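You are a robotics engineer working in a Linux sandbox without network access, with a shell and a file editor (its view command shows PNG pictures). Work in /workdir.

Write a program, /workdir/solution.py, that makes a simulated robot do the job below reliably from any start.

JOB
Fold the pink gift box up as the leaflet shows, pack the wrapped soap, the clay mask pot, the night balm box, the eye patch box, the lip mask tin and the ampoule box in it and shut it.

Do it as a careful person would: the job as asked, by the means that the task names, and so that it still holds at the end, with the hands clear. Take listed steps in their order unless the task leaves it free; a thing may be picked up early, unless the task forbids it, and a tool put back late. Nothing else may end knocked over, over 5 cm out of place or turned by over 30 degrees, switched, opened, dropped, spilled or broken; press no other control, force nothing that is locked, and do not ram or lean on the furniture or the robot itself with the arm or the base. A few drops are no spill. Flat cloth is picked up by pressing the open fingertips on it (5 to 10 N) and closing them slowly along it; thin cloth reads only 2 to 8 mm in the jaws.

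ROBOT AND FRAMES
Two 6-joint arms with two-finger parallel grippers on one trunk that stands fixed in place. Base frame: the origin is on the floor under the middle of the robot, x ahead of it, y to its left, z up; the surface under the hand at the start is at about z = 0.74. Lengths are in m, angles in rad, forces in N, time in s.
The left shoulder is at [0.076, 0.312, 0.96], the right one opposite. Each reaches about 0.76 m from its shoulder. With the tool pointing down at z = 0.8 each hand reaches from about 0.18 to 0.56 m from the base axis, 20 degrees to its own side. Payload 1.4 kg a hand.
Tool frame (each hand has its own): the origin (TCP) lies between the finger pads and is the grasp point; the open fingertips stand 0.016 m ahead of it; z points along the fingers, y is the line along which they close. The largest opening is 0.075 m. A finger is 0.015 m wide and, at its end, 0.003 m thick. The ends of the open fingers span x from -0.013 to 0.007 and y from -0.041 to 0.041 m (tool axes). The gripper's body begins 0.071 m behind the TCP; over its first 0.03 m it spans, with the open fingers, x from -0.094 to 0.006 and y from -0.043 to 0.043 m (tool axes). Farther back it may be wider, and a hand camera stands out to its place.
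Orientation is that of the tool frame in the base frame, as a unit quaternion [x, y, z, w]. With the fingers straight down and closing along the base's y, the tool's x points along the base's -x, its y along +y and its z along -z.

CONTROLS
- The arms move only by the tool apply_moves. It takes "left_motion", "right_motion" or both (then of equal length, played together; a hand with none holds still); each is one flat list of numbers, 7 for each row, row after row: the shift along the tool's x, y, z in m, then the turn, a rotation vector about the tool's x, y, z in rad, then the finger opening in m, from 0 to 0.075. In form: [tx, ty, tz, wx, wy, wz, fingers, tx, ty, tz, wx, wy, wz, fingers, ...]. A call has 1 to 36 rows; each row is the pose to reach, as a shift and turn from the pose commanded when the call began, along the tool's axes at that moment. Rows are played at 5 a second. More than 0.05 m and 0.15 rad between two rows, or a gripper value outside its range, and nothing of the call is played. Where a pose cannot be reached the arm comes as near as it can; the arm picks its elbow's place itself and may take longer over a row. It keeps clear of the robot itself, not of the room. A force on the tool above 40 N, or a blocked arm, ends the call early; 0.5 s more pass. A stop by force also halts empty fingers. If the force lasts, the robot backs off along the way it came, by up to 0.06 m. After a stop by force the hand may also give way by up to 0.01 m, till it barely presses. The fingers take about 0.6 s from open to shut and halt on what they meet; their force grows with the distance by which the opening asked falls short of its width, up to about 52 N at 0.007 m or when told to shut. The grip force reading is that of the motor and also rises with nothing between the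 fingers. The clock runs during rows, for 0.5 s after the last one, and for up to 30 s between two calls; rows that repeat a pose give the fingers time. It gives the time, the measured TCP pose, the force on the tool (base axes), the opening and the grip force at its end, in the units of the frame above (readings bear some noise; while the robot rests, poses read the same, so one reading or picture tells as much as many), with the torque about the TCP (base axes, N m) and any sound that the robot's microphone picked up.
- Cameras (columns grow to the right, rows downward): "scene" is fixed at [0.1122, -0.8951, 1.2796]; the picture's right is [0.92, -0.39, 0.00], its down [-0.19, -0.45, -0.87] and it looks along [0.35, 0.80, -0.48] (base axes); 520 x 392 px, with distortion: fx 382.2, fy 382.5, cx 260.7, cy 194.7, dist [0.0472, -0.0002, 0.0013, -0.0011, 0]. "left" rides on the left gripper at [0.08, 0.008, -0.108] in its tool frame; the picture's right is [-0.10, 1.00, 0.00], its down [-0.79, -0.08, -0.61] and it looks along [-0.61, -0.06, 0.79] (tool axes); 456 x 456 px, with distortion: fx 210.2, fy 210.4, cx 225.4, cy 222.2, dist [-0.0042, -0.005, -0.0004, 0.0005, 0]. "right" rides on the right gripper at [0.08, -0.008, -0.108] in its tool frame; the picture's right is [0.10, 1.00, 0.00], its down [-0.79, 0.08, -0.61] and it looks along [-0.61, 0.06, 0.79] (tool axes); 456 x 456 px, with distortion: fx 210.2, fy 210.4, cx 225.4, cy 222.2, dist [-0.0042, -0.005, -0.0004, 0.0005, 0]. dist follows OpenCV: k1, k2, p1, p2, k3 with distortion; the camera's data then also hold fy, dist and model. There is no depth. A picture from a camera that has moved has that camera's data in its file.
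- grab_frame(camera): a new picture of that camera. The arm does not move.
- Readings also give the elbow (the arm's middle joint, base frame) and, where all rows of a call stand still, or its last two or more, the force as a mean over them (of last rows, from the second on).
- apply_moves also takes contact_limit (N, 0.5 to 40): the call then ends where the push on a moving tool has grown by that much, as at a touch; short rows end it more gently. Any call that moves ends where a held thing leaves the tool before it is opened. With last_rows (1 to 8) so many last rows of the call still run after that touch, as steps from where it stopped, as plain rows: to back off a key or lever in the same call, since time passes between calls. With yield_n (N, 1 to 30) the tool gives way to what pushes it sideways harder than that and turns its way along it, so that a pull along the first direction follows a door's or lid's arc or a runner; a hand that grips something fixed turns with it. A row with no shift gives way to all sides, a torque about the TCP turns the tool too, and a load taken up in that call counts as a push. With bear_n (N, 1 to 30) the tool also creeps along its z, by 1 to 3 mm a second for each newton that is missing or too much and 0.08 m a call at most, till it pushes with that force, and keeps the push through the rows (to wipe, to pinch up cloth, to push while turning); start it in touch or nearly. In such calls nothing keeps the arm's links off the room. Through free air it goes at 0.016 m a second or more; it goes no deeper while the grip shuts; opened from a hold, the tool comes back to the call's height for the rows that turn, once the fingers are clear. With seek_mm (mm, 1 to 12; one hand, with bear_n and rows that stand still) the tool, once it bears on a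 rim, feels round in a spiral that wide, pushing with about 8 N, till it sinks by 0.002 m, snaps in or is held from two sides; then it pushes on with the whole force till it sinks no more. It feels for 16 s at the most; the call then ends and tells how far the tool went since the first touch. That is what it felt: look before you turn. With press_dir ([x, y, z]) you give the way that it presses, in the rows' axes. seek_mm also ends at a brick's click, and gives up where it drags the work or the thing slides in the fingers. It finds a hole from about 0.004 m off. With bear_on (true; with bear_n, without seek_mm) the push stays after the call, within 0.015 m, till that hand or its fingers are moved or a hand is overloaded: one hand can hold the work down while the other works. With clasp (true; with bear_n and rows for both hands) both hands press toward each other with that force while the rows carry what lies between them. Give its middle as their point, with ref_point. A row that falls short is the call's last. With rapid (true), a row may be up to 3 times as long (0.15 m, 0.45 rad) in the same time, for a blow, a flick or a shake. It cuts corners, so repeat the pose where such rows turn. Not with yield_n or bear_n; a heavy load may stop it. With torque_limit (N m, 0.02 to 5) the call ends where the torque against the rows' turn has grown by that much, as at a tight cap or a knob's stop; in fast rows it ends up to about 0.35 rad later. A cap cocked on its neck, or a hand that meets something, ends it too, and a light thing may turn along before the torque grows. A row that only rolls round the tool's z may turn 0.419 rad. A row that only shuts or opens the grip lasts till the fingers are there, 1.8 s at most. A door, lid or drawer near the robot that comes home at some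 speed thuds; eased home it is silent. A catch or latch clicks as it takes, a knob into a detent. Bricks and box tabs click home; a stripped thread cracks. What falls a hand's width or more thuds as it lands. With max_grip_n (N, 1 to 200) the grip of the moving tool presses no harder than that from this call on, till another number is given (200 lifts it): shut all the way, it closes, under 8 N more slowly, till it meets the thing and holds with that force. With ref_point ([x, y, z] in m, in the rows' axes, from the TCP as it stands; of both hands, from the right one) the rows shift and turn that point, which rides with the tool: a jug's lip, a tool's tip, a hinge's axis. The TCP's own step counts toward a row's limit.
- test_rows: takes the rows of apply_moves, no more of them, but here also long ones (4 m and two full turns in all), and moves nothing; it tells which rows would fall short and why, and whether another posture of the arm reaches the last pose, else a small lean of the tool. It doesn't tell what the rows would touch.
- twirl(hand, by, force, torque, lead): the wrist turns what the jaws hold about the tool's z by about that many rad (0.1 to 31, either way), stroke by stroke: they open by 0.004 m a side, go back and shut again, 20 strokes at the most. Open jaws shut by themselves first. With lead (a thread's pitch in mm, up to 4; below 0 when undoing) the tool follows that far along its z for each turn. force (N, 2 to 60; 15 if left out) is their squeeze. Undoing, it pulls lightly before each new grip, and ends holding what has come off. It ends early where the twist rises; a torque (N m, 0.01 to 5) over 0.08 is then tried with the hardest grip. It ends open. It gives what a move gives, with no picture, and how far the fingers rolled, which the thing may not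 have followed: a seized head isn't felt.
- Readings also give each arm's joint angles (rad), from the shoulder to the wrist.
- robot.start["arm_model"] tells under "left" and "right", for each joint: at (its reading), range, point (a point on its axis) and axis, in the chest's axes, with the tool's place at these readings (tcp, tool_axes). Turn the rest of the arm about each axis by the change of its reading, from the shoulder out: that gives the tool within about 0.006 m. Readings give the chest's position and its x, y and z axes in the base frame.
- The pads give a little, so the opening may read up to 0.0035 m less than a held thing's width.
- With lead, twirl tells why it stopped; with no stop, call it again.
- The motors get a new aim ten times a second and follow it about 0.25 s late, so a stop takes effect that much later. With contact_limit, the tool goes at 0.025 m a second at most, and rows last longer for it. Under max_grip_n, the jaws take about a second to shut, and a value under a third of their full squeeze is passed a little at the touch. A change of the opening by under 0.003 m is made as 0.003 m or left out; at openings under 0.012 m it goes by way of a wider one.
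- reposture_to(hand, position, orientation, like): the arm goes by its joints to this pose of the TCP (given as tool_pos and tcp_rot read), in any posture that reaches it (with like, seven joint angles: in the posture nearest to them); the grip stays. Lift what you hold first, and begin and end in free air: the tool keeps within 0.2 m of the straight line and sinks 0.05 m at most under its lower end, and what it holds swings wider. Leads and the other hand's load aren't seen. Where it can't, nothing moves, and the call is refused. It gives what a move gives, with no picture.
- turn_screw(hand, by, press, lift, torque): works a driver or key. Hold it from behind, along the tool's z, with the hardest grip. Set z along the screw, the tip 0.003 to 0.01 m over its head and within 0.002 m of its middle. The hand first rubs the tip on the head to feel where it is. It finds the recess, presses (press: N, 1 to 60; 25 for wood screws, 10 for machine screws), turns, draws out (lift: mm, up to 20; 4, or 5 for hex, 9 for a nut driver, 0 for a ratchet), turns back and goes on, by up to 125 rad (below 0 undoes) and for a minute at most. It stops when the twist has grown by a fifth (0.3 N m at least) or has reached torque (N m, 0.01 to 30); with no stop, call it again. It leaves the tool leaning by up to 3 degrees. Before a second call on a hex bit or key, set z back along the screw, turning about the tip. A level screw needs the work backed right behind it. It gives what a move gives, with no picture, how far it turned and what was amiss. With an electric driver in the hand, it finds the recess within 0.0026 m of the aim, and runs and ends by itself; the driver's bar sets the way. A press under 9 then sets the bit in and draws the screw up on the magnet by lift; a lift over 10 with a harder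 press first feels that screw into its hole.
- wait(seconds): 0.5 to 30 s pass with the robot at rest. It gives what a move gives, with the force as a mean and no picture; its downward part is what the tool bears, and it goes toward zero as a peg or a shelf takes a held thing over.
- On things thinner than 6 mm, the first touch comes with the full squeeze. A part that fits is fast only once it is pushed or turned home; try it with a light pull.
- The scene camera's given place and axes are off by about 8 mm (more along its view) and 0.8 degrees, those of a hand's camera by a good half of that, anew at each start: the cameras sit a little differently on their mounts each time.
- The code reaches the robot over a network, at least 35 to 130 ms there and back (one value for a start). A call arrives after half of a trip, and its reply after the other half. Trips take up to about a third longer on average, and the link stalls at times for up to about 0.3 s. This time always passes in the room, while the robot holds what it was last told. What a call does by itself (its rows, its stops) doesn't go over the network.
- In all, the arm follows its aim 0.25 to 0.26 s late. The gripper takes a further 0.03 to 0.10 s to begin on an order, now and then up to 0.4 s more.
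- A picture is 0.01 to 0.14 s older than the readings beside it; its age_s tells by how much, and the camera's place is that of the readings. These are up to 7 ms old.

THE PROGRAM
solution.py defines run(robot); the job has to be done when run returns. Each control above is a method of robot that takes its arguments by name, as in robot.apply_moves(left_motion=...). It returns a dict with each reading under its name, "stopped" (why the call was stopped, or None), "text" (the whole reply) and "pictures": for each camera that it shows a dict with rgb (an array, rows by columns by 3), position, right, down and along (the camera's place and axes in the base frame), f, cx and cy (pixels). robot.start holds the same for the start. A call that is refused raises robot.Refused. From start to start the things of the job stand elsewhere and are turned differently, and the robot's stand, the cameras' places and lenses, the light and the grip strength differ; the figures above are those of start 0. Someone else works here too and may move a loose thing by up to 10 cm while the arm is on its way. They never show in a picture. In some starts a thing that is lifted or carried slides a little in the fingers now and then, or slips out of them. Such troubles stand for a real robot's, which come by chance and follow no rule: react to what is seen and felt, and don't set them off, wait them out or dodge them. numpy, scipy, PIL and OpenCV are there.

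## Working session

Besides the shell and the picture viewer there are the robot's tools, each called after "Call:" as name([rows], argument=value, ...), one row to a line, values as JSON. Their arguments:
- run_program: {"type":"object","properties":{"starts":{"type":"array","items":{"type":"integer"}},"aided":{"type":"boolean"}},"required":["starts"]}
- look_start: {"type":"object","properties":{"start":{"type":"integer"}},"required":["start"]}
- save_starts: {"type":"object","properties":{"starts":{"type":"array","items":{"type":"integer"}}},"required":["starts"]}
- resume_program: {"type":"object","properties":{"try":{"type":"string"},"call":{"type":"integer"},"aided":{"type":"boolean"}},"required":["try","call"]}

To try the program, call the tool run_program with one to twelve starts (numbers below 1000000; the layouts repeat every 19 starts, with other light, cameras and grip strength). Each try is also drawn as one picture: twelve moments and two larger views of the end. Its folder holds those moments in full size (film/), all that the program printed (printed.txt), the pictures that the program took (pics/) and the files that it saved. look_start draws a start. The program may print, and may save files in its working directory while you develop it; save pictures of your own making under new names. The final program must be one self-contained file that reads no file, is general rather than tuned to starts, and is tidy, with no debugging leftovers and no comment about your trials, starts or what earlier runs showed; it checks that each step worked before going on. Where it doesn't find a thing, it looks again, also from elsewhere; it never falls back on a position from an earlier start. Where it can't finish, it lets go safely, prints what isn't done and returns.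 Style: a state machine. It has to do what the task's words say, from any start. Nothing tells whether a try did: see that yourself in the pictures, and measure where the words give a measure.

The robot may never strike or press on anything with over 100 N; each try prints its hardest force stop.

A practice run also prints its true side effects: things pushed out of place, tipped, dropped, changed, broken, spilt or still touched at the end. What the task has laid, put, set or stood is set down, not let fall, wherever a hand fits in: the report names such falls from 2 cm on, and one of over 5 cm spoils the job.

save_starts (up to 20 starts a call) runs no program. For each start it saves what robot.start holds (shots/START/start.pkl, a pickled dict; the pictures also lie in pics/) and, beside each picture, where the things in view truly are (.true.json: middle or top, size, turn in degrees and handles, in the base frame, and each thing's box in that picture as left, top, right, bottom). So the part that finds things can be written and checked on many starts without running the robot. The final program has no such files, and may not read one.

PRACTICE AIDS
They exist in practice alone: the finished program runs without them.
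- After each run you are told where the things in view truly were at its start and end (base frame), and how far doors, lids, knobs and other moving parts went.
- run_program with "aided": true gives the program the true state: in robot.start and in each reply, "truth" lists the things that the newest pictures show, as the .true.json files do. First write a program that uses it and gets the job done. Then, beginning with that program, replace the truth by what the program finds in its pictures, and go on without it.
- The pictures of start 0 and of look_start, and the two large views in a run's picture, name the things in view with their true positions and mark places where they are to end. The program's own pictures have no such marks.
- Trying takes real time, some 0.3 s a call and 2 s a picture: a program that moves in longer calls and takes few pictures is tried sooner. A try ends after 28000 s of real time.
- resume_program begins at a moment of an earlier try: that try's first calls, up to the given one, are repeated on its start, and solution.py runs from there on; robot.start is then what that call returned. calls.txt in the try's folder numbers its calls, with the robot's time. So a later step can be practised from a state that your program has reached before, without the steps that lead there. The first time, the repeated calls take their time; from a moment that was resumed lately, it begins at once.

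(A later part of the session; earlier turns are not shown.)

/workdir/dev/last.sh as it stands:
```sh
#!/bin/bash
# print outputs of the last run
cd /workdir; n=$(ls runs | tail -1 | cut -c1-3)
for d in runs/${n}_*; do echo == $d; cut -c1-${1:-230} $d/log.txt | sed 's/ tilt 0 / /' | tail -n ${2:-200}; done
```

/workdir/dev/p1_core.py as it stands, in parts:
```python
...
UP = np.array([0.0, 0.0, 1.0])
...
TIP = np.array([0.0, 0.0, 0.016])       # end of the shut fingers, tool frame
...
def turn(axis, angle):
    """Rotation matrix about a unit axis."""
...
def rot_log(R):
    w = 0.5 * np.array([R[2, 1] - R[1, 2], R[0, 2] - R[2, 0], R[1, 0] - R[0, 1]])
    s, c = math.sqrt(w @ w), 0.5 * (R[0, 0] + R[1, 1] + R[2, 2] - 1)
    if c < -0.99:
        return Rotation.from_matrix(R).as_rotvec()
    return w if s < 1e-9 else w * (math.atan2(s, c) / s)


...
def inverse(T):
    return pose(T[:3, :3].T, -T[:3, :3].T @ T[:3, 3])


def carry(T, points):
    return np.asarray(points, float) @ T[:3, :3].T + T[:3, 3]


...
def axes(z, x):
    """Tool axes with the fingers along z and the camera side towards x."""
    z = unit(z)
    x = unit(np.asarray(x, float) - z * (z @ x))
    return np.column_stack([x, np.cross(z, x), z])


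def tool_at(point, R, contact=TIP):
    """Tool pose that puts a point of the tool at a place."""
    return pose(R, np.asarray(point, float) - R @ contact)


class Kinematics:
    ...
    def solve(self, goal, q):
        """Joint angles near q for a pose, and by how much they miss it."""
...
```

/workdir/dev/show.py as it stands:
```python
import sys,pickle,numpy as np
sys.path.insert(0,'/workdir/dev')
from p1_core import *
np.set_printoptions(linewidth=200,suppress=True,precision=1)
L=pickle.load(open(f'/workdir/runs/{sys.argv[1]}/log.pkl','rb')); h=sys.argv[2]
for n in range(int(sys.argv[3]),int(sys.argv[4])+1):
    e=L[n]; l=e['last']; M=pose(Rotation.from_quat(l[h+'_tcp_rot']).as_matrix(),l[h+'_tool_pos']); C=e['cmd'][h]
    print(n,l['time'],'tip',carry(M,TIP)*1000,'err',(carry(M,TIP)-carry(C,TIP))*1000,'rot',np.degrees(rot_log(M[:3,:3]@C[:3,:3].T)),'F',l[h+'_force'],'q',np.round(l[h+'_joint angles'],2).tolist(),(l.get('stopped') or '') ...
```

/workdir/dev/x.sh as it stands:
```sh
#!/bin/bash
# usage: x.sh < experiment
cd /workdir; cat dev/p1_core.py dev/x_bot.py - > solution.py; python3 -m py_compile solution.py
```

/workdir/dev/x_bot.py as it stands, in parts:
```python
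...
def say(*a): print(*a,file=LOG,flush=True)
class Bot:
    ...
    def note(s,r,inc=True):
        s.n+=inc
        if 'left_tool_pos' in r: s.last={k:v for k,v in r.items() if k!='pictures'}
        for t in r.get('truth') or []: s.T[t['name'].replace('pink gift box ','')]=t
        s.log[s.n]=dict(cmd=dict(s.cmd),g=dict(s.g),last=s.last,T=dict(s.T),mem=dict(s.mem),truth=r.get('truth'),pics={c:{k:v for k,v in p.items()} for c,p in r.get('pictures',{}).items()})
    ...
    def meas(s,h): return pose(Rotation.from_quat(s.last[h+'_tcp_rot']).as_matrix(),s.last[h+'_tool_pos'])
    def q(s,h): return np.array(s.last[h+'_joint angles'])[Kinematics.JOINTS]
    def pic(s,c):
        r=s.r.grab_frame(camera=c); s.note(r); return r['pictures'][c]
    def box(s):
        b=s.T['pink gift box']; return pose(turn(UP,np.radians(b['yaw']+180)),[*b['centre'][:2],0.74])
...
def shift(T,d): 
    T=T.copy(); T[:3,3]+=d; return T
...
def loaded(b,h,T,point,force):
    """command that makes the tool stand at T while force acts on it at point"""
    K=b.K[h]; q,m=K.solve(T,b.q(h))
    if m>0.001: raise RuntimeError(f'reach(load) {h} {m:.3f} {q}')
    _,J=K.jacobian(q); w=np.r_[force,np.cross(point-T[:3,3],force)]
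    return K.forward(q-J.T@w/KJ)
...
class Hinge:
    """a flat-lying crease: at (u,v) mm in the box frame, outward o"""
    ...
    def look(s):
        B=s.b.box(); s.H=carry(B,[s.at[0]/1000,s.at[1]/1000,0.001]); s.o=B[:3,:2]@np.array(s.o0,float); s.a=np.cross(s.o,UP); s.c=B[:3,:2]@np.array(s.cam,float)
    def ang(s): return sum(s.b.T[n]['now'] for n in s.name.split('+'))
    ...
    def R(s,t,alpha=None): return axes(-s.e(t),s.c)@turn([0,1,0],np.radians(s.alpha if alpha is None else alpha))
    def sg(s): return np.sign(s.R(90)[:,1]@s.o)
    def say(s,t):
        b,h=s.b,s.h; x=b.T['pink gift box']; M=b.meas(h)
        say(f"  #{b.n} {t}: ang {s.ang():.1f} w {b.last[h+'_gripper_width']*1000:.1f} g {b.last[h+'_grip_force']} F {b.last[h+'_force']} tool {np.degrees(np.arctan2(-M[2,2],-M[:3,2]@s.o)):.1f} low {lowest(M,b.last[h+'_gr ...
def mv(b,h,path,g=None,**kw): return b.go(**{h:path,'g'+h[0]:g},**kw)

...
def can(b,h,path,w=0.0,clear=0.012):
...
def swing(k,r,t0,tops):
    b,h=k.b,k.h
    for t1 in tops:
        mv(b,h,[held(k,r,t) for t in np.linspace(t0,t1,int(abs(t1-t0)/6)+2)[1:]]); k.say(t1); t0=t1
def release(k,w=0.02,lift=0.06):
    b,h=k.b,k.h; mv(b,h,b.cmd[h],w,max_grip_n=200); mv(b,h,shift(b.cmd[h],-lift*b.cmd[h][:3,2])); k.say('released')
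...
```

```bash
cd /workdir; python3 dev/show.py 020_start0 right 13 16; python3 - <<'EOF'
import pickle
L=pickle.load(open('/workdir/runs/020_start0/log.pkl','rb'))
print(L[14]['last'].keys()); print(L[14]['last']['text'][:1500]); print('----'); print(L[15]['last']['text'][:400])
EOF
sed -n 14,16p runs/020_start0/calls.txt | cut -c1-300
```

```text
13 24.9 tip [ 298.6 -178.2  808.8] err [-3.3  0.6 -1.4] rot [0.2 1.2 0.6] F [3.5, 1.1, -0.3] q [0.6, 0.26, 0.0, 2.18, 0.71, 1.56, -1.05] 
14 27.2 tip [ 277.5 -180.2  800.5] err [-2.5  0.5 -1.7] rot [-0.   1.2  0.7] F [0.2, -2.8, 2.3] q [1.09, 0.33, 0.0, 2.49, 0.29, 2.32, -0.45] 
15 28.2 tip [ 278.4 -182.4  772.5] err [-1.7 -1.7 16.3] rot [-0.3  0.7  0. ] F [-0.1, 0.0, 1.8] q [1.09, 0.46, 0.0, 2.5, 0.16, 2.33, -0.44] 
16 29.7 tip [ 291.7 -180.9  768. ] err [-2.4 -1.1 15.8] rot [ 0.2  0.3 -0.2] F [-1.5, -1.8, 2.8] q [1.04, 0.48, 0.0, 2.49, 0.09, 2.33, -0.49] 
dict_keys(['stopped', 'text', 'time', 'left_tool_pos', 'left_tcp_rot', 'left_force', 'left_ft_torque', 'left_gripper_width', 'left_grip_force', 'left_joint angles', 'left_elbow', 'right_tool_pos', 'right_tcp_rot', 'right_force', 'right_ft_torque', 'right_gripper_width', 'right_grip_force', 'right_joint angles', 'right_elbow', "right joints allow a turn about the tool's z of", 'chest position', 'chest axes', 'truth'])
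time: 27.2
left_tool_pos: [0.244, 0.4813, 1.0033]
left_tcp_rot: [-0.005, 1.0, 0.003, -0.001]
left_force: [-0.3, 0.1, 0.0]
left_ft_torque: [0.03, -0.01, 0.02]
left_gripper_width: 0.0749
left_grip_force: 0.1
left_joint angles: [-0.67, 0.075, 0.0, 1.655, 1.41, 1.576, -0.66]
left_elbow: [0.091, 0.3251, 1.2231]
right_tool_pos: [0.2677, -0.1755, 0.8122]
right_tcp_rot: [-0.644, 0.672, -0.342, 0.13]
right_force: [0.2, -2.8, 2.3]
right_ft_torque: [-0.01, 0.1, 0.02]
right_gripper_width: 0.0307
right_grip_force: 0.1
right_joint angles: [1.091, 0.33, 0.0, 2.491, 0.29, 2.32, -0.449]
right_elbow: [0.109, -0.2061, 1.21]
right joints allow a turn about the tool's z of: [0.873, -0.349]
chest position: [-0.0, 0.0, 0.96]
chest axes: [[1.0, 0.0, 0.0], [0.0, 1.0, 0.0], [0.0, 0.0, 1.0]]
----
time: 28.2
left_tool_pos: [0.244, 0.4813, 1.0033]
left_tcp_rot: [-0.005, 1.0, 0.003, -0.001]
left_force: [-0.1, -0.2, 0.8]
left_ft_torque: [-0.02, -0.01, 0.0]
left_gripper_width: 0.0749
left_grip_force: 0.0
left_joint angles: [-0.67, 0.075, 0.0, 1.655, 1.41, 1.576, -0.66]
left_elbow: [0.091, 0.3251, 1.2231]
right_tool_pos: [0.2685, -0.1776, 0.7841]
right_tcp_rot: [-0.639, 0.674, -0.347, 0.129]
rig
14 27.2 s apply_moves
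15 28.2 s apply_moves
16 29.7 s apply_moves
```

```bash
cd /workdir; dev/x.sh <<'EOF'
RESUME=('020_start19',29)
def main(b):
    k=Hinge(b,'left side',(96,-20),(1,0),52,(0,-1)); r=0.029
    M=b.cmd['right']; k.H=carry(M,TIP)-r*k.e(150)+UP*0.002
    def rest(t):
        swing(k,r,t,[100]); mv(b,'right',b.cmd['right'],0.045,max_grip_n=200,hold=1); k.say('REST')
        mv(b,'right',b.cmd['right'],0.0,max_grip_n=25,hold=2)
    b.note(b.r.wait(seconds=20)); k.say('waited'); rest(150)
    for i in range(3): swing(k,r,100,[150,110])
    swing(k,r,110,[150]); rest(150)
    swing(k,r,100,[150])
    # press flat with the outer finger
    mv(b,'right',b.cmd['right'],0.012,max_grip_n=200)
    T=b.cmd['right']; pad=np.array([0,k.sg()*0.006,0.016]); P=carry(T,pad); say('pad',P-k.H)
    swing(k,r,150,[100]); release(k)
    # map the near region
    h='right'
    mv(b,h,tool_at([0.35,-0.2,0.85],axes(-UP,[0,-1,0])))
    def test(T):
        D=inverse(b.cmd[h])@T; r=b.r.test_rows(right_motion=[float(x) for x in [*D[:3,3],*rot_log(D[:3,:3]),0.02]]); return r
    first=True
    for y in (-0.1,-0.2,-0.4):
        for tt in (90,60,45):
            for x in (0.22,0.25,0.28,0.31,0.34):
                e=np.array([-np.cos(np.radians(tt)),0,np.sin(np.radians(tt))]); T=tool_at([x,y,0.745],axes(-e,[0,-1,0]))
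                r=test(T); q,m=b.K[h].solve(T,b.q(h))
                if first: say(r); first=False
                say(y,tt,x,q.round(2),r['text'][:150].replace('\n',' '))
                if 'short' not in r['text']: break
EOF
```

```text
(no output)
```

Call:
resume_program(try="020_start19", call=29, aided=true)

```text
start 19: the program ran to its end; ended at 112 s after 46 calls; force stops 0; side effects: none; picture: runs/021_start19/film.png
truly, at the start (base frame, m): pink gift box middle [0.423, -0.202, 0.741], turned -176.0 degrees; wrapped soap middle [0.517, 0.177, 0.755], turned -103.0 degrees; pink gift box inside top [0.423, -0.203, 0.742], turned -176.0 degrees; clay mask pot middle [0.505, 0.088, 0.755], turned -86.0 degrees; night balm box middle [0.585, 0.077, 0.755], turned -104.0 degrees; eye patch box middle [0.438, 0.188, 0.754], turned -94.0 degrees; lip mask tin middle [0.426, 0.099, 0.753], turned -107.0 degrees; ampoule box middle [0.597, 0.166, 0.753], turned -95.0 degrees; pink gift box right front ear middle [0.294, -0.11, 0.741], turned to -0.0 degrees (shut 90.0, open 0.0); pink gift box right side middle [0.301, -0.211, 0.741], turned to 0.0 degrees (shut 90.0, open 0.0); pink gift box wall top middle [0.414, -0.073, 0.741], turned to -0.0 degrees (shut 90.0, open 0.0); pink gift box front wall middle [0.416, -0.101, 0.741], turned to -0.0 degrees (shut 90.0, open 0.0); pink gift box inner wall middle [0.411, -0.045, 0.741], turned to -0.0 degrees (shut 90.0, open 0.0); pink gift box right back ear middle [0.309, -0.31, 0.741], turned to 0.0 degrees (shut 90.0, open 0.0); pink gift box back wall middle [0.43, -0.302, 0.741], turned to -0.0 degrees (shut 90.0, open 0.0); pink gift box left front ear middle [0.537, -0.092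, 0.741], turned to -0.0 degrees (shut 90.0, open 0.0)
truly, at the end (base frame, m): pink gift box middle [0.413, -0.195, 0.741], turned -174.0 degrees; wrapped soap middle [0.517, 0.177, 0.755], turned -103.0 degrees; pink gift box inside top [0.414, -0.196, 0.742], turned -174.0 degrees; clay mask pot middle [0.505, 0.088, 0.755], turned -86.0 degrees; night balm box middle [0.585, 0.077, 0.755], turned -104.0 degrees; eye patch box middle [0.438, 0.188, 0.754], turned -94.0 degrees; lip mask tin middle [0.426, 0.099, 0.753], turned -107.0 degrees; ampoule box middle [0.597, 0.166, 0.753], turned -95.0 degrees; pink gift box right side middle [0.292, -0.207, 0.741], turned to 1.0 degrees (shut 90.0, open 0.0); pink gift box right back ear middle [0.302, -0.306, 0.742], turned to 0.9 degrees (shut 90.0, open 0.0); pink gift box back wall middle [0.423, -0.295, 0.741], turned to -0.0 degrees (shut 90.0, open 0.0); pink gift box right front ear middle [0.282, -0.106, 0.741], turned to 0.1 degrees (shut 90.0, open 0.0); pink gift box front wall middle [0.404, -0.095, 0.741], turned to 0.0 degrees (shut 90.0, open 0.0); pink gift box left side middle [0.509, -0.186, 0.767], turned to 89.4 degrees (shut 90.0, open 0.0); pink gift box wall top middle [0.401, -0.066, 0.741], turned to 0.0 degrees (shut 90.0, open 0.0); pink gift box inner wall middle [0.398, -0.039, 0.741], turned to -0.0 degrees (shut 90.0, open 0.0)
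truly, parts that move: pink gift box right front ear turns from 90 (shut) to 0 (open) degrees: -0 at the start, -0 to 0.1 on the way, 0.1 at the end; pink gift box right side turns from 90 (shut) to 0 (open) degrees: 0 at the start, 0 to 1 on the way, 1 at the end; pink gift box wall top turns from 90 (shut) to 0 (open) degrees: -0 at the start, -0 to -0 on the way, 0 at the end; pink gift box front wall turns from 90 (shut) to 0 (open) degrees: -0 at the start, -0 to 0.2 on the way, 0 at the end; pink gift box inner wall turns from 90 (shut) to 0 (open) degrees: -0 at the start, -0 to -0 on the way, -0 at the end; pink gift box right back ear turns from 90 (shut) to 0 (open) degrees: 0 at the start, 0 to 0.9 on the way, 0.9 at the end; pink gift box back wall turns from 90 (shut) to 0 (open) degrees: -0 at the start, -0 to 0.8 on the way, -0 at the end; pink gift box left front ear turns from 90 (shut) to 0 (open) degrees: -0 at the start, -20.9 to -0 on the way, -9 at the end
```

```bash
cd /workdir; dev/last.sh 260
```

```text
== runs/021_start19
  #30 waited: ang 149.4 w 1.5 g 23.6 F [-0.5, -1.1, 4.3] tool 150.9 low 14.7 box [0.418, -0.207, 0.741] -175.0 0
  #31 100: ang 101.5 w 1.5 g 23.2 F [-4.9, -1.0, 0.9] tool 102.9 low 30.1 box [0.425, -0.198, 0.743] -175.0 1
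  #32 REST: ang 89.4 w 45.3 g 0.1 F [-1.0, -0.5, 0.2] tool 101.7 low 25.6 box [0.42, -0.199, 0.741] -175.0 0
  #34 150: ang 148.9 w 1.5 g 28.1 F [0.5, 0.6, 5.3] tool 150.8 low 15.3 box [0.42, -0.202, 0.741] -175.0 0
  #35 110: ang 111.5 w 1.5 g 27.7 F [-4.9, -0.6, 0.5] tool 113.0 low 29.8 box [0.427, -0.198, 0.742] -175.0 1
  #36 150: ang 149.2 w 1.5 g 27.6 F [0.3, 1.5, 5.7] tool 151.1 low 16.2 box [0.421, -0.201, 0.741] -175.0 0
  #37 110: ang 111.7 w 1.5 g 27.2 F [-4.2, -1.3, 0.9] tool 113.0 low 30.1 box [0.426, -0.198, 0.742] -175.0 0
  #38 150: ang 149.0 w 1.5 g 27.5 F [1.1, 0.9, 4.8] tool 150.9 low 16.4 box [0.422, -0.2, 0.741] -175.0 0
  #39 110: ang 111.5 w 1.5 g 27.2 F [-4.5, -1.0, 2.5] tool 112.3 low 29.5 box [0.425, -0.198, 0.741] -175.0 0
  #40 150: ang 149.1 w 1.5 g 28.3 F [0.0, 1.8, 6.4] tool 151.0 low 16.8 box [0.423, -0.198, 0.741] -175.0 0
  #41 100: ang 103.0 w 1.5 g 27.5 F [-3.2, -1.5, 3.1] tool 103.7 low 31.8 box [0.431, -0.196, 0.741] -175.0 0
  #42 REST: ang 89.4 w 44.6 g 0.1 F [-6.3, -0.3, 2.3] tool 100.3 low 25.0 box [0.427, -0.196, 0.741] -176.0 0
  #44 150: ang 149.1 w 1.5 g 32.5 F [0.5, 1.1, 6.0] tool 151.0 low 15.2 box [0.419, -0.197, 0.741] -175.0 0
pad [-0.022  -0.0019  0.0177]
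  #46 100: ang 88.4 w 12.4 g 0.0 F [-5.5, -1.2, 0.6] tool 101.4 low 27.7 box [0.413, -0.195, 0.741] -174.0 0
  #48 released: ang 89.4 w 20.1 g 0.0 F [0.5, -0.2, -2.2] tool 100.6 low 81.8 box [0.413, -0.195, 0.741] -174.0 0
{'stopped': None, 'text': 'every row is in reach', 'every row is in reach': '', 'truth': [{'name': 'pink gift box', 'centre': [0.413, -0.195, 0.741], 'size': [0.192, 0.149, 0.002], 'yaw': -174.0, 'tilt': 0, 'foot_top_z': [0.74, 0.742]}, {'name': 'wrapped soap'
-0.1 90 0.22 [ 0.99  0.45  2.26  0.44  1.57 -0.58] every row is in reach
-0.1 60 0.22 [ 1.3   0.42  2.49  0.07  2.07 -0.31] right hand would fall short: row 1 (row 1: the arm would meet the robot's body; short by 0.038 m and 0.105 rad; no clear posture reaches the last pose
-0.1 60 0.25 [ 1.19  0.44  2.47  0.02  2.05 -0.44] right hand would fall short: row 1 (row 1: the arm would meet the robot's body; short by 0.008 m and 0.017 rad; no clear posture reaches the last pose
-0.1 60 0.28 [ 1.09  0.46  2.43 -0.01  2.03 -0.55] every row is in reach
-0.1 45 0.22 [ 1.44  0.54  2.52 -0.04  2.35 -0.18] right hand would fall short: row 1 (row 1: the arm would meet the robot's body; short by 0.055 m and 0.227 rad; no clear posture reaches the last pose
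-0.1 45 0.25 [ 1.33  0.54  2.53 -0.17  2.33 -0.34] right hand would fall short: row 1 (row 1: the arm would meet the robot's body; short by 0.035 m and 0.157 rad; no clear posture reaches the last pose
-0.1 45 0.28 [ 1.21  0.56  2.52 -0.27  2.29 -0.49] right hand would fall short: row 1 (row 1: the arm would meet the robot's body; short by 0.018 m and 0.087 rad; no clear posture reaches the last pose
-0.1 45 0.31 [ 1.11  0.58  2.49 -0.34  2.26 -0.61] right hand would fall short: row 1 (row 1: the arm would meet the robot's body; short by 0.003 m and 0.017 rad; no clear posture reaches the last pose
-0.1 45 0.34 [ 1.02  0.6   2.45 -0.39  2.22 -0.72] every row is in reach
-0.2 90 0.22 [ 0.73  0.24  2.59  0.31  1.57 -0.84] every row is in reach
-0.2 60 0.22 [ 1.13  0.21  2.9  -0.22  2.04 -0.5 ] right hand would fall short: row 1 (row 1: the arm would meet the robot's body; short by 0.035 m and 0.105 rad; no clear posture reaches the last pose
-0.2 60 0.25 [ 0.97  0.24  2.87 -0.28  2.   -0.67] right hand would fall short: row 1 (row 1: the arm would meet the robot's body; short by 0.007 m and 0.017 rad; no clear posture reaches the last pose
-0.2 60 0.28 [ 0.84  0.28  2.81 -0.31  1.95 -0.8 ] every row is in reach
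-0.2 45 0.22 [ 1.36  0.44  2.94 -0.45  2.33 -0.3 ] right hand would fall short: row 1 (row 1: the arm would meet the robot's body; short by 0.048 m and 0.227 rad; no clear posture reaches the last pose
-0.2 45 0.25 [ 1.17  0.47  2.95 -0.66  2.28 -0.54] right hand would fall short: row 1 (row 1: the arm would meet the robot's body; short by 0.029 m and 0.157 rad; no clear posture reaches the last pose
-0.2 45 0.28 [ 1.01  0.5   2.93 -0.78  2.21 -0.73] right hand would fall short: row 1 (row 1: the arm would meet the robot's body; short by 0.014 m and 0.087 rad; no clear posture reaches the last pose
-0.2 45 0.31 [ 0.87  0.52  2.87 -0.83  2.14 -0.87] every row is in reach
-0.4 90 0.22 [-0.34  0.11  2.77  0.26  1.57 -1.91] every row is in reach
-0.4 60 0.22 [-0.71 -0.07  3.05 -0.44  1.23 -2.06] right hand would fall short: row 1 (row 1: joint 3 at its end (1 is at the shoulder); short by 0.06 m and 0.122 rad; no clear posture reaches the last
-0.4 60 0.25 [-0.52  0.12  3.05 -0.6   1.32 -2.03] right hand would fall short: row 1 (row 1: joint 3 at its end (1 is at the shoulder); short by 0.032 m and 0.07 rad; no clear posture reaches the last
-0.4 60 0.28 [-0.41  0.2   3.05 -0.6   1.37 -1.93] every row is in reach
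-0.4 45 0.22 [-1.01  1.3   3.05 -1.54  0.94 -2.06] right hand would fall short: row 1 (row 1: joint 3 at its end (1 is at the shoulder); short by 0.099 m and 0.297 rad; no clear posture reaches the las
-0.4 45 0.25 [-0.73  1.19  3.05 -1.54  1.09 -2.06] right hand would fall short: row 1 (row 1: joint 3 at its end (1 is at the shoulder); short by 0.082 m and 0.262 rad; no clear posture reaches the las
-0.4 45 0.28 [-0.55  0.93  3.05 -1.54  1.19 -1.98] right hand would fall short: row 1 (row 1: joint 3 at its end (1 is at the shoulder); short by 0.061 m and 0.209 rad; no clear posture reaches the las
-0.4 45 0.31 [-0.43  0.75  3.05 -1.46  1.27 -1.89] right hand would fall short: row 1 (row 1: joint 3 at its end (1 is at the shoulder); short by 0.035 m and 0.122 rad; no clear posture reaches the las
-0.4 45 0.34 [-0.36  0.65  3.01 -1.27  1.32 -1.83] every row is in reach
```

```bash
cd /workdir
cat >> dev/x_bot.py <<'EOF'

def claw(k,target=150,wait=2.5,c=0.008,N=None,f=None,phimax=50,quiet=False):
    b,h=k.b,k.h; k.look(); sg=k.sg(); t0=k.ang(); w=0.0745
    p=min(w-c-k.L*np.cos(np.radians(t0)),0.65*k.L); pin=k.H-(p+0.003)*k.o-UP*0.0008
    r0=-2 if t0<9 else 1 if t0<16 else 4
    N=N or (22 if t0<3 else 18); f=f or (6 if t0<3 else 4)
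    def at(r,w): return tool_at(pin,k.R(90+r,0),np.array([0.0015,-sg*(w/2+0.003),0.016]))
    where=lambda r: pin+k.o*0.037*np.clip((1-r)/3,0,1)
    rs=[r for r in range(0,phimax+1,2) if r<=22 or 90+r+np.degrees(np.arcsin(p*np.cos(np.radians(r))/k.L))<=target+1]
    if t0<3: rs=rs[:17]
    phi=rs[can(b,h,[at(r,0.06) for r in rs])-1]
    T=at(r0,w); mv(b,h,shift(T,UP*(0.025+k.L*np.sin(np.radians(min(t0,90))))),w,max_grip_n=200); mv(b,h,shift(T,UP*0.012),hold=1)
    mv(b,h,loaded(b,h,T,where(r0),UP*N),step=0.004,astep=0.03,hold=1); o=f"t0 {t0:.1f} p {p*1000:.0f} phi {phi} | down F {b.last[h+'_force']} tool {np.degrees(np.arctan2(-b.meas(h)[2,2],-b.meas(h)[:3,2]@k.o)):.1f}"
    def s(t): return f" | {t} {k.ang():.1f} w {b.last[h+'_gripper_width']*1000:.1f} g {b.last[h+'_grip_force']} Fz {b.last[h+'_force'][2]}"
    w=p+k.L*np.cos(np.radians(t0))
    mv(b,h,loaded(b,h,at(r0,w),where(r0),UP*N),0.0,step=0.002,hold=4,max_grip_n=f); o+=s('sq')
    w=b.last[h+'_gripper_width']; w1=w
    mv(b,h,[loaded(b,h,at(x,w),where(x),UP*N) for x in np.linspace(r0,phi,int((phi-r0)/8)+2)[1:]],astep=0.149); o+=s('roll')
    if t0>=25:
        for i in range(3):
            w=b.last[h+'_gripper_width']
            mv(b,h,loaded(b,h,at(phi,w),pin,UP*N),0.0,max_grip_n=f if i==0 else 9,hold=4,step=0.006); o+=s('cl')
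            if i and b.last[h+'_gripper_width']>w-0.002: break
    if t0>=3: b.note(b.r.wait(seconds=wait)); o+=s('held')
    w=b.last[h+'_gripper_width']
    mv(b,h,[(shift(at(phi,w+0.002),UP*0.005),w+0.002),(shift(at(phi*0.8,0.0745),UP*0.008),0.0745),shift(at(phi*0.4,0.0745),UP*0.035),shift(at(0,0.0745),UP*0.075)],max_grip_n=200,step=0.012)
    x=b.T['pink gift box']; say(f"  #{b.n} {k.name} {o} => {k.ang():.1f} box {x['centre'][:2]} {x['yaw']}")
def fold(k,goal=85,tries=6,**kw):
    mv(k.b,k.h,tool_at(k.H+UP*0.09,k.R(90,0)),0.0745)
    for i in range(tries):
        if k.ang()>=goal: return True
        claw(k,**kw)
EOF
dev/x.sh <<'EOF'
def main(b):
    mv(b,'right',shift(b.cmd['right'],[0.05,-0.1,-0.05]))
    for spec in (('left side',(96,-20),(1,0),52,(0,-1)),('right side',(-96,-20),(-1,0),52,(0,-1))):
        try: fold(Hinge(b,*spec))
        except RuntimeError as e: say('ERR',e)
    b.pic('scene')
EOF
```

```text
(no output)
```

Call:
run_program(starts=[0,9,14], aided=true)

```text
start 0: the program ran to its end; ended at 163 s after 83 calls; force stops 0; side effects: none; picture: runs/022_start0/film.png
truly, at the start (base frame, m): pink gift box middle [0.423, -0.202, 0.741], turned -176.0 degrees; wrapped soap middle [0.517, 0.177, 0.755], turned -103.0 degrees; pink gift box inside top [0.423, -0.203, 0.742], turned -176.0 degrees; clay mask pot middle [0.505, 0.088, 0.755], turned -86.0 degrees; night balm box middle [0.585, 0.077, 0.755], turned -104.0 degrees; eye patch box middle [0.438, 0.188, 0.754], turned -94.0 degrees; lip mask tin middle [0.426, 0.099, 0.753], turned -107.0 degrees; ampoule box middle [0.597, 0.166, 0.753], turned -95.0 degrees; pink gift box right front ear middle [0.294, -0.11, 0.741], turned to -0.0 degrees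 (shut 90.0, open 0.0); pink gift box inner wall middle [0.411, -0.045, 0.741], turned to -0.0 degrees (shut 90.0, open 0.0); pink gift box wall top middle [0.414, -0.073, 0.741], turned to -0.0 degrees (shut 90.0, open 0.0); pink gift box front wall middle [0.416, -0.101, 0.741], turned to -0.0 degrees (shut 90.0, open 0.0); pink gift box right side middle [0.301, -0.211, 0.741], turned to 0.0 degrees (shut 90.0, open 0.0); pink gift box right back ear middle [0.309, -0.31, 0.741], turned to 0.0 degrees (shut 90.0, open 0.0); pink gift box left front ear middle [0.537, -0.092, 0.741], turned to -0.0 degrees (shut 90.0, open 0.0); pink gift box back wall middle [0.43, -0.302, 0.741], turned to -0.0 degrees (shut 90.0, open 0.0)
truly, at the end (base frame, m): pink gift box middle [0.348, -0.214, 0.741], turned -170.0 degrees; wrapped soap middle [0.517, 0.177, 0.755], turned -103.0 degrees; pink gift box inside top [0.348, -0.215, 0.742], turned -170.0 degrees; clay mask pot middle [0.505, 0.088, 0.755], turned -86.0 degrees; night balm box middle [0.585, 0.077, 0.755], turned -104.0 degrees; eye patch box middle [0.438, 0.188, 0.754], turned -94.0 degrees; lip mask tin middle [0.426, 0.099, 0.753], turned -107.0 degrees; ampoule box middle [0.597, 0.166, 0.753], turned -95.0 degrees; pink gift box right side middle [0.227, -0.236, 0.741], turned to 0.1 degrees (shut 90.0, open 0.0); pink gift box right back ear middle [0.246, -0.334, 0.741], turned to 0.1 degrees (shut 90.0, open 0.0); pink gift box back wall middle [0.365, -0.313, 0.741], turned to -0.0 degrees (shut 90.0, open 0.0); pink gift box right front ear middle [0.21, -0.136, 0.741], turned to 0.0 degrees (shut 90.0, open 0.0); pink gift box front wall middle [0.33, -0.115, 0.741], turned to 0.0 degrees (shut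 90.0, open 0.0); pink gift box right lid wing middle [0.272, -0.432, 0.741], turned to 0.0 degrees (shut 90.0, open 0.0); pink gift box wall top middle [0.325, -0.087, 0.741], turned to -0.0 degrees (shut 90.0, open 0.0); pink gift box left side middle [0.445, -0.196, 0.767], turned to 84.2 degrees (shut 90.0, open 0.0)
truly, parts that move: pink gift box right front ear turns from 90 (shut) to 0 (open) degrees: -0 at the start, -0 to -0 on the way, 0 at the end; pink gift box inner wall turns from 90 (shut) to 0 (open) degrees: -0 at the start, -0 to -0 on the way, -0 at the end; pink gift box wall top turns from 90 (shut) to 0 (open) degrees: -0 at the start, -0 to -0 on the way, -0 at the end; pink gift box front wall turns from 90 (shut) to 0 (open) degrees: -0 at the start, -0 to 0.1 on the way, 0 at the end; pink gift box right side turns from 90 (shut) to 0 (open) degrees: 0 at the start, 0 to 0.1 on the way, 0.1 at the end; pink gift box right back ear turns from 90 (shut) to 0 (open) degrees: 0 at the start, 0 to 0.1 on the way, 0.1 at the end; pink gift box left front ear turns from 90 (shut) to 0 (open) degrees: -0 at the start, -11.3 to -0 on the way, -0.4 at the end; pink gift box back wall turns from 90 (shut) to 0 (open) degrees: -0 at the start, -0 to 0.1 on the way, -0 at the end

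start 9: the program ran to its end; ended at 86 s after 43 calls; force stops 3, the hardest at 47 N; side effects: none; picture: runs/022_start9/film.png
truly, at the start (base frame, m): pink gift box middle [0.409, -0.27, 0.741], turned 173.0 degrees; wrapped soap middle [0.524, 0.125, 0.755], turned -103.0 degrees; pink gift box inside top [0.409, -0.272, 0.742], turned 173.0 degrees; clay mask pot middle [0.512, 0.036, 0.755], turned -86.0 degrees; night balm box middle [0.591, 0.025, 0.755], turned -104.0 degrees; eye patch box middle [0.445, 0.136, 0.754], turned -94.0 degrees; lip mask tin middle [0.433, 0.047, 0.753], turned -107.0 degrees; ampoule box middle [0.604, 0.114, 0.753], turned -95.0 degrees; pink gift box right front ear middle [0.3, -0.156, 0.741], turned to -0.0 degrees (shut 90.0, open 0.0); pink gift box right side middle [0.288, -0.256, 0.741], turned to 0.0 degrees (shut 90.0, open 0.0); pink gift box front wall middle [0.421, -0.17, 0.741], turned to -0.0 degrees (shut 90.0, open 0.0); pink gift box wall top middle [0.424, -0.142, 0.741], turned to -0.0 degrees (shut 90.0, open 0.0); pink gift box inner wall middle [0.427, -0.114, 0.741], turned to 0.0 degrees (shut 90.0, open 0.0); goods tray middle [0.518, 0.08, 0.747], turned -98.0 degrees; pink gift box right back ear middle [0.277, -0.356, 0.741], turned to 0.0 degrees (shut 90.0, open 0.0); pink gift box back wall middle [0.398, -0.37, 0.741], turned to -0.0 degrees (shut 90.0, open 0.0)
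truly, at the end (base frame, m): pink gift box middle [0.307, -0.263, 0.741], turned 178.0 degrees; wrapped soap middle [0.524, 0.125, 0.755], turned -103.0 degrees; pink gift box inside top [0.307, -0.264, 0.742], turned 178.0 degrees; clay mask pot middle [0.512, 0.036, 0.755], turned -86.0 degrees; night balm box middle [0.591, 0.025, 0.755], turned -104.0 degrees; eye patch box middle [0.445, 0.136, 0.754], turned -94.0 degrees; lip mask tin middle [0.433, 0.047, 0.753], turned -107.0 degrees; ampoule box middle [0.604, 0.114, 0.753], turned -95.0 degrees; pink gift box right side middle [0.185, -0.257, 0.741], turned to -0.0 degrees (shut 90.0, open 0.0); pink gift box right back ear middle [0.181, -0.357, 0.741], turned to 0.0 degrees (shut 90.0, open 0.0); pink gift box back wall middle [0.303, -0.363, 0.741], turned to -0.0 degrees (shut 90.0, open 0.0); pink gift box right front ear middle [0.19, -0.156, 0.741], turned to -0.0 degrees (shut 90.0, open 0.0); pink gift box front wall middle [0.312, -0.162, 0.741], turned to 0.0 degrees (shut 90.0, open 0.0); pink gift box right lid wing middle [0.186, -0.459, 0.741], turned to 0.0 degrees (shut 90.0, open 0.0); pink gift box wall top middle [0.313, -0.134, 0.741], turned to -0.0 degrees (shut 90.0, open 0.0); pink gift box lid middle [0.299, -0.46, 0.741], turned to 0.0 degrees (shut 90.0, open 0.0)
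truly, parts that move: pink gift box right front ear turns from 90 (shut) to 0 (open) degrees: -0 at the start, -0 to -0 on the way, -0 at the end; pink gift box right side turns from 90 (shut) to 0 (open) degrees: 0 at the start, 0 to 0 on the way, -0 at the end; pink gift box front wall turns from 90 (shut) to 0 (open) degrees: -0 at the start, -0 to 0.2 on the way, 0 at the end; pink gift box wall top turns from 90 (shut) to 0 (open) degrees: -0 at the start, -0 to -0 on the way, -0 at the end; pink gift box inner wall turns from 90 (shut) to 0 (open) degrees: 0 at the start, 0 to 0 on the way, -0 at the end; pink gift box right back ear turns from 90 (shut) to 0 (open) degrees: 0 at the start, 0 to 0 on the way, 0 at the end; pink gift box back wall turns from 90 (shut) to 0 (open) degrees: -0 at the start, -0 to 0.3 on the way, -0 at the end; pink gift box left side turns from 90 (shut) to 0 (open) degrees: 0 at the start, 0 to 35.7 on the way, 6.5 at the end

start 14: the program ran to its end; ended at 144 s after 76 calls; force stops 2, the hardest at 45 N; side effects: none; picture: runs/022_start14/film.png
truly, at the start (base frame, m): pink gift box middle [0.397, -0.091, 0.741], turned -179.0 degrees; wrapped soap middle [0.524, 0.278, 0.755], turned -104.0 degrees; pink gift box inside top [0.397, -0.092, 0.742], turned -179.0 degrees; clay mask pot middle [0.51, 0.189, 0.755], turned -87.0 degrees; night balm box middle [0.589, 0.177, 0.755], turned -105.0 degrees; eye patch box middle [0.445, 0.29, 0.754], turned -95.0 degrees; lip mask tin middle [0.431, 0.201, 0.753], turned -108.0 degrees; ampoule box middle [0.603, 0.266, 0.753], turned -96.0 degrees; pink gift box right front ear middle [0.273, 0.008, 0.741], turned to -0.0 degrees (shut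 90.0, open 0.0); pink gift box right side middle [0.275, -0.094, 0.741], turned to 0.0 degrees (shut 90.0, open 0.0); pink gift box front wall middle [0.395, 0.01, 0.741], turned to -0.0 degrees (shut 90.0, open 0.0); pink gift box wall top middle [0.394, 0.038, 0.741], turned to -0.0 degrees (shut 90.0, open 0.0); pink gift box inner wall middle [0.393, 0.066, 0.741], turned to -0.0 degrees (shut 90.0, open 0.0); pink gift box right back ear middle [0.277, -0.193, 0.741], turned to 0.0 degrees (shut 90.0, open 0.0); pink gift box back wall middle [0.399, -0.191, 0.741], turned to -0.0 degrees (shut 90.0, open 0.0); pink gift box left front ear middle [0.516, 0.014, 0.741], turned to -0.0 degrees (shut 90.0, open 0.0)
truly, at the end (base frame, m): pink gift box middle [0.287, -0.102, 0.741], turned -169.0 degrees; wrapped soap middle [0.524, 0.278, 0.755], turned -104.0 degrees; pink gift box inside top [0.287, -0.103, 0.742], turned -169.0 degrees; clay mask pot middle [0.51, 0.189, 0.755], turned -87.0 degrees; night balm box middle [0.589, 0.177, 0.755], turned -105.0 degrees; eye patch box middle [0.445, 0.29, 0.754], turned -95.0 degrees; lip mask tin middle [0.431, 0.201, 0.753], turned -108.0 degrees; ampoule box middle [0.603, 0.266, 0.753], turned -96.0 degrees; pink gift box right side middle [0.167, -0.125, 0.741], turned to 0.0 degrees (shut 90.0, open 0.0); pink gift box right back ear middle [0.187, -0.223, 0.741], turned to 0.0 degrees (shut 90.0, open 0.0); pink gift box back wall middle [0.307, -0.2, 0.741], turned to -0.0 degrees (shut 90.0, open 0.0); pink gift box front wall middle [0.268, -0.003, 0.741], turned to 0.1 degrees (shut 90.0, open 0.0); pink gift box right front ear middle [0.148, -0.026, 0.741], turned to -0.0 degrees (shut 90.0, open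 0.0); pink gift box lid middle [0.325, -0.295, 0.741], turned to 0.0 degrees (shut 90.0, open 0.0); pink gift box right lid wing middle [0.216, -0.321, 0.741], turned to 0.0 degrees (shut 90.0, open 0.0); pink gift box wall top middle [0.262, 0.025, 0.741], turned to 0.0 degrees (shut 90.0, open 0.0)
truly, parts that move: pink gift box right front ear turns from 90 (shut) to 0 (open) degrees: -0 at the start, -0 to -0 on the way, -0 at the end; pink gift box right side turns from 90 (shut) to 0 (open) degrees: 0 at the start, 0 to 0 on the way, 0 at the end; pink gift box front wall turns from 90 (shut) to 0 (open) degrees: -0 at the start, -0 to 0.1 on the way, 0.1 at the end; pink gift box wall top turns from 90 (shut) to 0 (open) degrees: -0 at the start, -0 to -0 on the way, 0 at the end; pink gift box inner wall turns from 90 (shut) to 0 (open) degrees: -0 at the start, -0 to -0 on the way, -0 at the end; pink gift box right back ear turns from 90 (shut) to 0 (open) degrees: 0 at the start, 0 to 0 on the way, 0 at the end; pink gift box back wall turns from 90 (shut) to 0 (open) degrees: -0 at the start, -0 to 0.1 on the way, -0 at the end; pink gift box left front ear turns from 90 (shut) to 0 (open) degrees: -0 at the start, -0 to 0.3 on the way, 0.3 at the end
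```

```bash
cd /workdir; dev/last.sh 370
```

```text
== runs/022_start0
  #8 left side t0 0.0 p 15 phi 32 | down F [-1.2, 0.6, 27.0] tool 86.2 | sq 0.0 w 61.1 g 5.8 Fz 26.1 | roll 10.3 w 26.0 g 0.1 Fz 21.7 => 10.3 box [0.42, -0.203] -176.0
  #15 left side t0 10.3 p 15 phi 50 | down F [3.9, 1.5, 21.4] tool 90.2 | sq 11.2 w 69.7 g 7.1 Fz 22.2 | roll 71.4 w 54.9 g 1.7 Fz 14.8 | held 58.0 w 47.1 g 5.0 Fz 12.9 => 32.6 box [0.405, -0.205] -175.0
  #25 left side t0 32.6 p 23 phi 42 | down F [0.3, 0.2, 21.2] tool 92.9 | sq 34.8 w 66.6 g 7.5 Fz 22.4 | roll 97.2 w 43.7 g 0.0 Fz 23.2 | cl 138.9 w 9.1 g 3.4 Fz 9.7 | cl 138.2 w 3.6 g 7.2 Fz 15.3 | cl 138.8 w 3.6 g 7.7 Fz 13.8 | held 138.9 w 3.6 g 8.2 Fz 14.1 => 79.6 box [0.4, -0.204] -175.0
  #35 left side t0 79.6 p 34 phi 24 | down F [3.2, 1.1, 22.6] tool 92.8 | sq 93.7 w 40.3 g 2.4 Fz 23.5 | roll 140.3 w 27.3 g 4.0 Fz 28.4 | cl 140.2 w 27.0 g 3.4 Fz 26.6 | cl 143.2 w 17.7 g 5.3 Fz 19.8 | cl 138.0 w 13.8 g 8.3 Fz 17.5 | held 138.0 w 13.8 g 8.2 Fz 17.3 => 82.0 box [0.382, -0.207] -174.0
#45 None r: tip [ 466.6 -211.9  751.1] err [0. 0. 0.] F [0.7, 0.5, 0.9] w 9.9  stopped in row 2 (right hand): the held thing left the tool; box [0.377, -0.207, 0.741] -174.0  left side=114.7; left back ear=-0.4; left front ear=-0.4;
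  #45 left side t0 82.0 p 34 phi 24 | down F [1.8, 0.1, 21.8] tool 92.8 | sq 130.5 w 35.1 g 6.2 Fz 22.3 | roll 139.6 w 26.0 g 4.4 Fz 27.7 | cl 139.9 w 25.7 g 3.1 Fz 27.3 | cl 141.3 w 16.6 g 8.7 Fz 21.7 | cl 141.0 w 16.1 g 5.7 Fz 16.7 | held 141.0 w 16.1 g 5.5 Fz 17.0 => 114.7 box [0.377, -0.207] -174.0
  #52 right side t0 0.1 p 15 phi 32 | down F [-0.4, -1.4, 0.4] tool 89.3 | sq 0.1 w 46.5 g 0.1 Fz -1.0 | roll 0.1 w 19.5 g 0.0 Fz 1.8 => 0.1 box [0.348, -0.214] -170.0
  #58 right side t0 0.1 p 15 phi 32 | down F [-0.3, -0.1, 1.8] tool 88.9 | sq 0.1 w 47.8 g 0.1 Fz -0.6 | roll 0.1 w 20.8 g 0.0 Fz 1.1 => 0.1 box [0.348, -0.214] -170.0
  #64 right side t0 0.1 p 15 phi 32 | down F [-2.0, -0.4, 0.0] tool 89.1 | sq 0.1 w 47.3 g 0.1 Fz -0.2 | roll 0.1 w 22.6 g 0.0 Fz 1.0 => 0.1 box [0.348, -0.214] -170.0
  #70 right side t0 0.1 p 15 phi 32 | down F [-0.7, 0.4, 1.2] tool 89.3 | sq 0.1 w 46.5 g 0.1 Fz -0.8 | roll 0.1 w 19.5 g 0.1 Fz 0.4 => 0.1 box [0.348, -0.214] -170.0
  #76 right side t0 0.1 p 15 phi 32 | down F [-1.4, -0.4, 1.2] tool 89.1 | sq 0.1 w 47.1 g 0.1 Fz -0.6 | roll 0.1 w 22.1 g 0.1 Fz 1.2 => 0.1 box [0.348, -0.214] -170.0
  #82 right side t0 0.1 p 15 phi 32 | down F [-0.4, 0.8, 1.7] tool 88.9 | sq 0.1 w 46.3 g 0.1 Fz -0.7 | roll 0.1 w 19.2 g 0.1 Fz 1.4 => 0.1 box [0.348, -0.214] -170.0
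== runs/022_start14
  #8 left side t0 0.0 p 15 phi 32 | down F [0.3, 1.7, 29.2] tool 87.1 | sq 0.0 w 46.2 g 0.5 Fz 27.0 | roll 0.0 w 19.2 g 0.0 Fz 31.8 => 0.0 box [0.376, -0.091] -178.0
#13 None r: tip [ 467.1 -107.8  756.8] err [0. 0. 0.] F [-4.7, 0.2, 16.2] w 25.7  stopped in row 5 (right hand): the force on the tool passed  box [0.347, -0.096, 0.741] -176.0  left back ear=0.2;
  #14 left side t0 0.0 p 15 phi 32 | down F [0.1, 1.8, 29.2] tool 87.2 | sq 0.0 w 38.3 g 5.1 Fz 27.7 | roll 0.0 w 25.7 g 0.0 Fz 16.2 => 0.0 box [0.349, -0.095] -176.0
#17 None r: tip [ 450.1 -115.5  747.2] err [0. 0. 0.] F [-4.4, 0.5, 15.4] w 74.6  stopped in row 11 (right hand): the force on the tool passed box [0.349, -0.095, 0.741] -176.0  left back ear=1.1;
  #20 left side t0 0.0 p 15 phi 32 | down F [-4.4, 0.5, 15.4] tool 84.4 | sq -0.1 w 0.0 g 34.9 Fz 33.3 | roll -0.1 w 0.0 g 34.4 Fz 25.6 => 0.0 box [0.314, -0.096] -173.0
  #26 left side t0 0.0 p 15 phi 32 | down F [-4.2, -1.0, 38.2] tool 86.5 | sq 0.0 w 34.6 g 7.1 Fz 33.0 | roll 0.0 w 0.0 g 0.1 Fz 32.1 => 0.0 box [0.306, -0.098] -172.0
  #32 left side t0 0.0 p 15 phi 32 | down F [-2.5, 0.6, 39.4] tool 86.3 | sq 0.0 w 38.8 g 0.1 Fz 33.3 | roll 0.0 w 8.8 g 0.1 Fz 35.9 => 0.0 box [0.297, -0.101] -170.0
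  #38 left side t0 0.0 p 15 phi 32 | down F [-5.0, -1.2, 39.0] tool 86.4 | sq 0.0 w 41.4 g 0.1 Fz 34.1 | roll 0.0 w 0.0 g 36.7 Fz 26.5 => 0.0 box [0.287, -0.102] -169.0
  #45 right side t0 0.0 p 15 phi 32 | down F [1.2, 1.1, 0.4] tool 91.0 | sq 0.0 w 46.6 g 0.2 Fz 0.6 | roll 0.0 w 22.6 g 0.1 Fz 1.1 => 0.0 box [0.287, -0.102] -169.0
  #51 right side t0 0.0 p 15 phi 32 | down F [-1.2, 0.2, 2.3] tool 90.7 | sq 0.0 w 47.3 g 0.1 Fz 1.2 | roll 0.0 w 17.3 g 0.0 Fz 1.2 => 0.0 box [0.287, -0.102] -169.0
  #57 right side t0 0.0 p 15 phi 32 | down F [-0.2, -0.8, 2.1] tool 90.7 | sq 0.0 w 46.6 g 0.2 Fz -0.2 | roll 0.0 w 22.6 g 0.0 Fz 0.6 => 0.0 box [0.287, -0.102] -169.0
  #63 right side t0 0.0 p 15 phi 32 | down F [0.2, -0.2, 1.9] tool 91.0 | sq 0.0 w 47.6 g 0.1 Fz -1.0 | roll 0.0 w 14.6 g 0.0 Fz 0.7 => 0.0 box [0.287, -0.102] -169.0
  #69 right side t0 0.0 p 15 phi 32 | down F [0.0, -0.5, 2.3] tool 90.8 | sq 0.0 w 46.7 g 0.4 Fz 0.0 | roll 0.0 w 19.7 g 0.0 Fz 0.0 => 0.0 box [0.287, -0.102] -169.0
  #75 right side t0 0.0 p 15 phi 32 | down F [-1.0, 0.0, 2.0] tool 90.7 | sq 0.0 w 46.8 g 0.1 Fz 0.2 | roll 0.0 w 22.8 g 0.0 Fz -0.3 => 0.0 box [0.287, -0.102] -169.0
== runs/022_start9
#7 None r: tip [ 525.2 -298.7  750.4] err [0. 0. 0.] F [-4.7, -1.3, 4.9] w 49.1  stopped in row 5 (right hand): the force on the tool passed  box [0.406, -0.272, 0.741] 175.0  left side=0.7; front wall=0.2;
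  #8 left side t0 0.0 p 15 phi 32 | down F [-0.7, 1.0, 28.6] tool 86.8 | sq 0.1 w 54.6 g 14.7 Fz 24.3 | roll 0.7 w 49.1 g 0.1 Fz 4.9 => 0.5 box [0.392, -0.27] 174.0
  #14 left side t0 0.5 p 15 phi 32 | down F [-3.4, -0.2, 27.9] tool 85.2 | sq 0.3 w 50.2 g 4.3 Fz 27.4 | roll 1.0 w 27.6 g 0.0 Fz 26.2 => 2.8 box [0.376, -0.269] 175.0
  #20 left side t0 2.8 p 15 phi 32 | down F [-2.6, -0.3, 28.4] tool 85.6 | sq 3.0 w 51.0 g 7.1 Fz 28.4 | roll 35.7 w 47.6 g 7.9 Fz 23.8 => 13.0 box [0.363, -0.268] 177.0
  #27 left side t0 13.0 p 16 phi 48 | down F [-3.3, -0.2, 27.0] tool 89.6 | sq 0.0 w 56.0 g 6.9 Fz 24.2 | roll 7.6 w 21.5 g 0.0 Fz 12.7 | held 7.6 w 0.0 g 31.8 Fz 8.2 => 7.6 box [0.361, -0.265] 177.0
#32 None r: tip [ 448.9 -287.   754. ] err [0. 0. 0.] F [2.1, -0.8, 1.8] w 16.9  stopped in row 7 (right hand): the force on the tool passed  box [0.335, -0.266, 0.742] 179.0 1 left side=0.6; left back ear=0.8; left lid wing=0.7;
  #34 left side t0 7.6 p 15 phi 50 | down F [-2.9, 0.3, 28.1] tool 85.7 | sq 0.6 w 39.8 g 0.7 Fz 23.6 | roll 0.6 w 16.9 g 0.1 Fz 1.8 | held 0.6 w 16.9 g 0.1 Fz 1.9 => 6.8 box [0.338, -0.264] 178.0
#39 None r: tip [ 431.4 -290.3  751.8] err [0. 0. 0.] F [0.2, 0.9, 4.5] w 15.0  stopped in row 6 (right hand): the force on the tool passed  box [0.316, -0.265, 0.741] 178.0  left side=5.7; left back ear=0.9; left front ear=0.3; left lid wing=0.7;
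  #41 left side t0 6.8 p 15 phi 50 | down F [1.8, 2.9, 39.6] tool 83.0 | sq 0.3 w 35.8 g 0.1 Fz 32.9 | roll 5.7 w 15.0 g 0.0 Fz 4.5 | held 0.3 w 14.6 g 0.1 Fz 5.2 => 6.5 box [0.307, -0.263] 178.0
ERR reach right 0.000 [ 0.498  -0.1274  2.8667  0.3722  1.5885 -1.0382]
```

```bash
cd /workdir
dev/x.sh <<'EOF'
def main(b):
    h='right'; B=b.box(); P=lambda u,v,z: carry(B,np.array([u,v,z])/1000); u,v=B[:3,0],B[:3,1]
    b.mem['tag']='start'
    def shot(T,tag,**kw):
        try: mv(b,h,T,hold=1,**kw)
        except RuntimeError as e: say('skip',tag,e); return
        b.mem['tag']=tag; b.pic(h); say(b.n,tag,b.last['right_force'])
    mv(b,h,shift(b.cmd[h],[0.05,-0.1,-0.05]))
    V=lambda cam,roll=0,al=0: turn(v,np.radians(roll))@axes(-UP,cam)@turn([0,1,0],np.radians(al))
    shot(tool_at(P(0,-20,160),V(-v)),'high')
    shot(tool_at(P(-100,-20,70),V(-v)),'near')
    shot(tool_at(P(-100,-20,70),V(-v,25)),'near+25')
    shot(tool_at(P(-80,-20,70),V(-v,-20)),'near-20')
    shot(tool_at(P(0,-20,90),V(u)),'cam+u')
    shot(tool_at(P(0,40,90),V(v)),'cam+v')
    shot(tool_at(P(0,-40,90),V(u,0,25)),'al+25')
    shot(tool_at(P(0,-40,90),V(u,0,-20)),'al-20')
    shot(tool_at(P(0,-200,90),turn(u,0.6)@V(u)),'lat+')
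    shot(tool_at(P(0,-200,90),turn(u,-0.6)@V(u)),'lat-')
    shot(tool_at(P(100,-20,70),V(-v,-45)),'far-45')
    shot(tool_at(P(100,-20,70),V(-v)),'far')
    T=tool_at(P(115,-20,0),V(-v,2))
    shot(shift(T,UP*0.012),'far12')
    shot(shift(T,UP*0.0),'far0',step=0.004)
    for N in (10,22): shot(loaded(b,h,T,P(115,-20,0),UP*N),f'press{N}',step=0.004)
    shot(shift(T,UP*0.012),'far12b')
    mv(b,h,shift(T,UP*0.1)); b.pic('scene')
EOF
```

```text
(no output)
```

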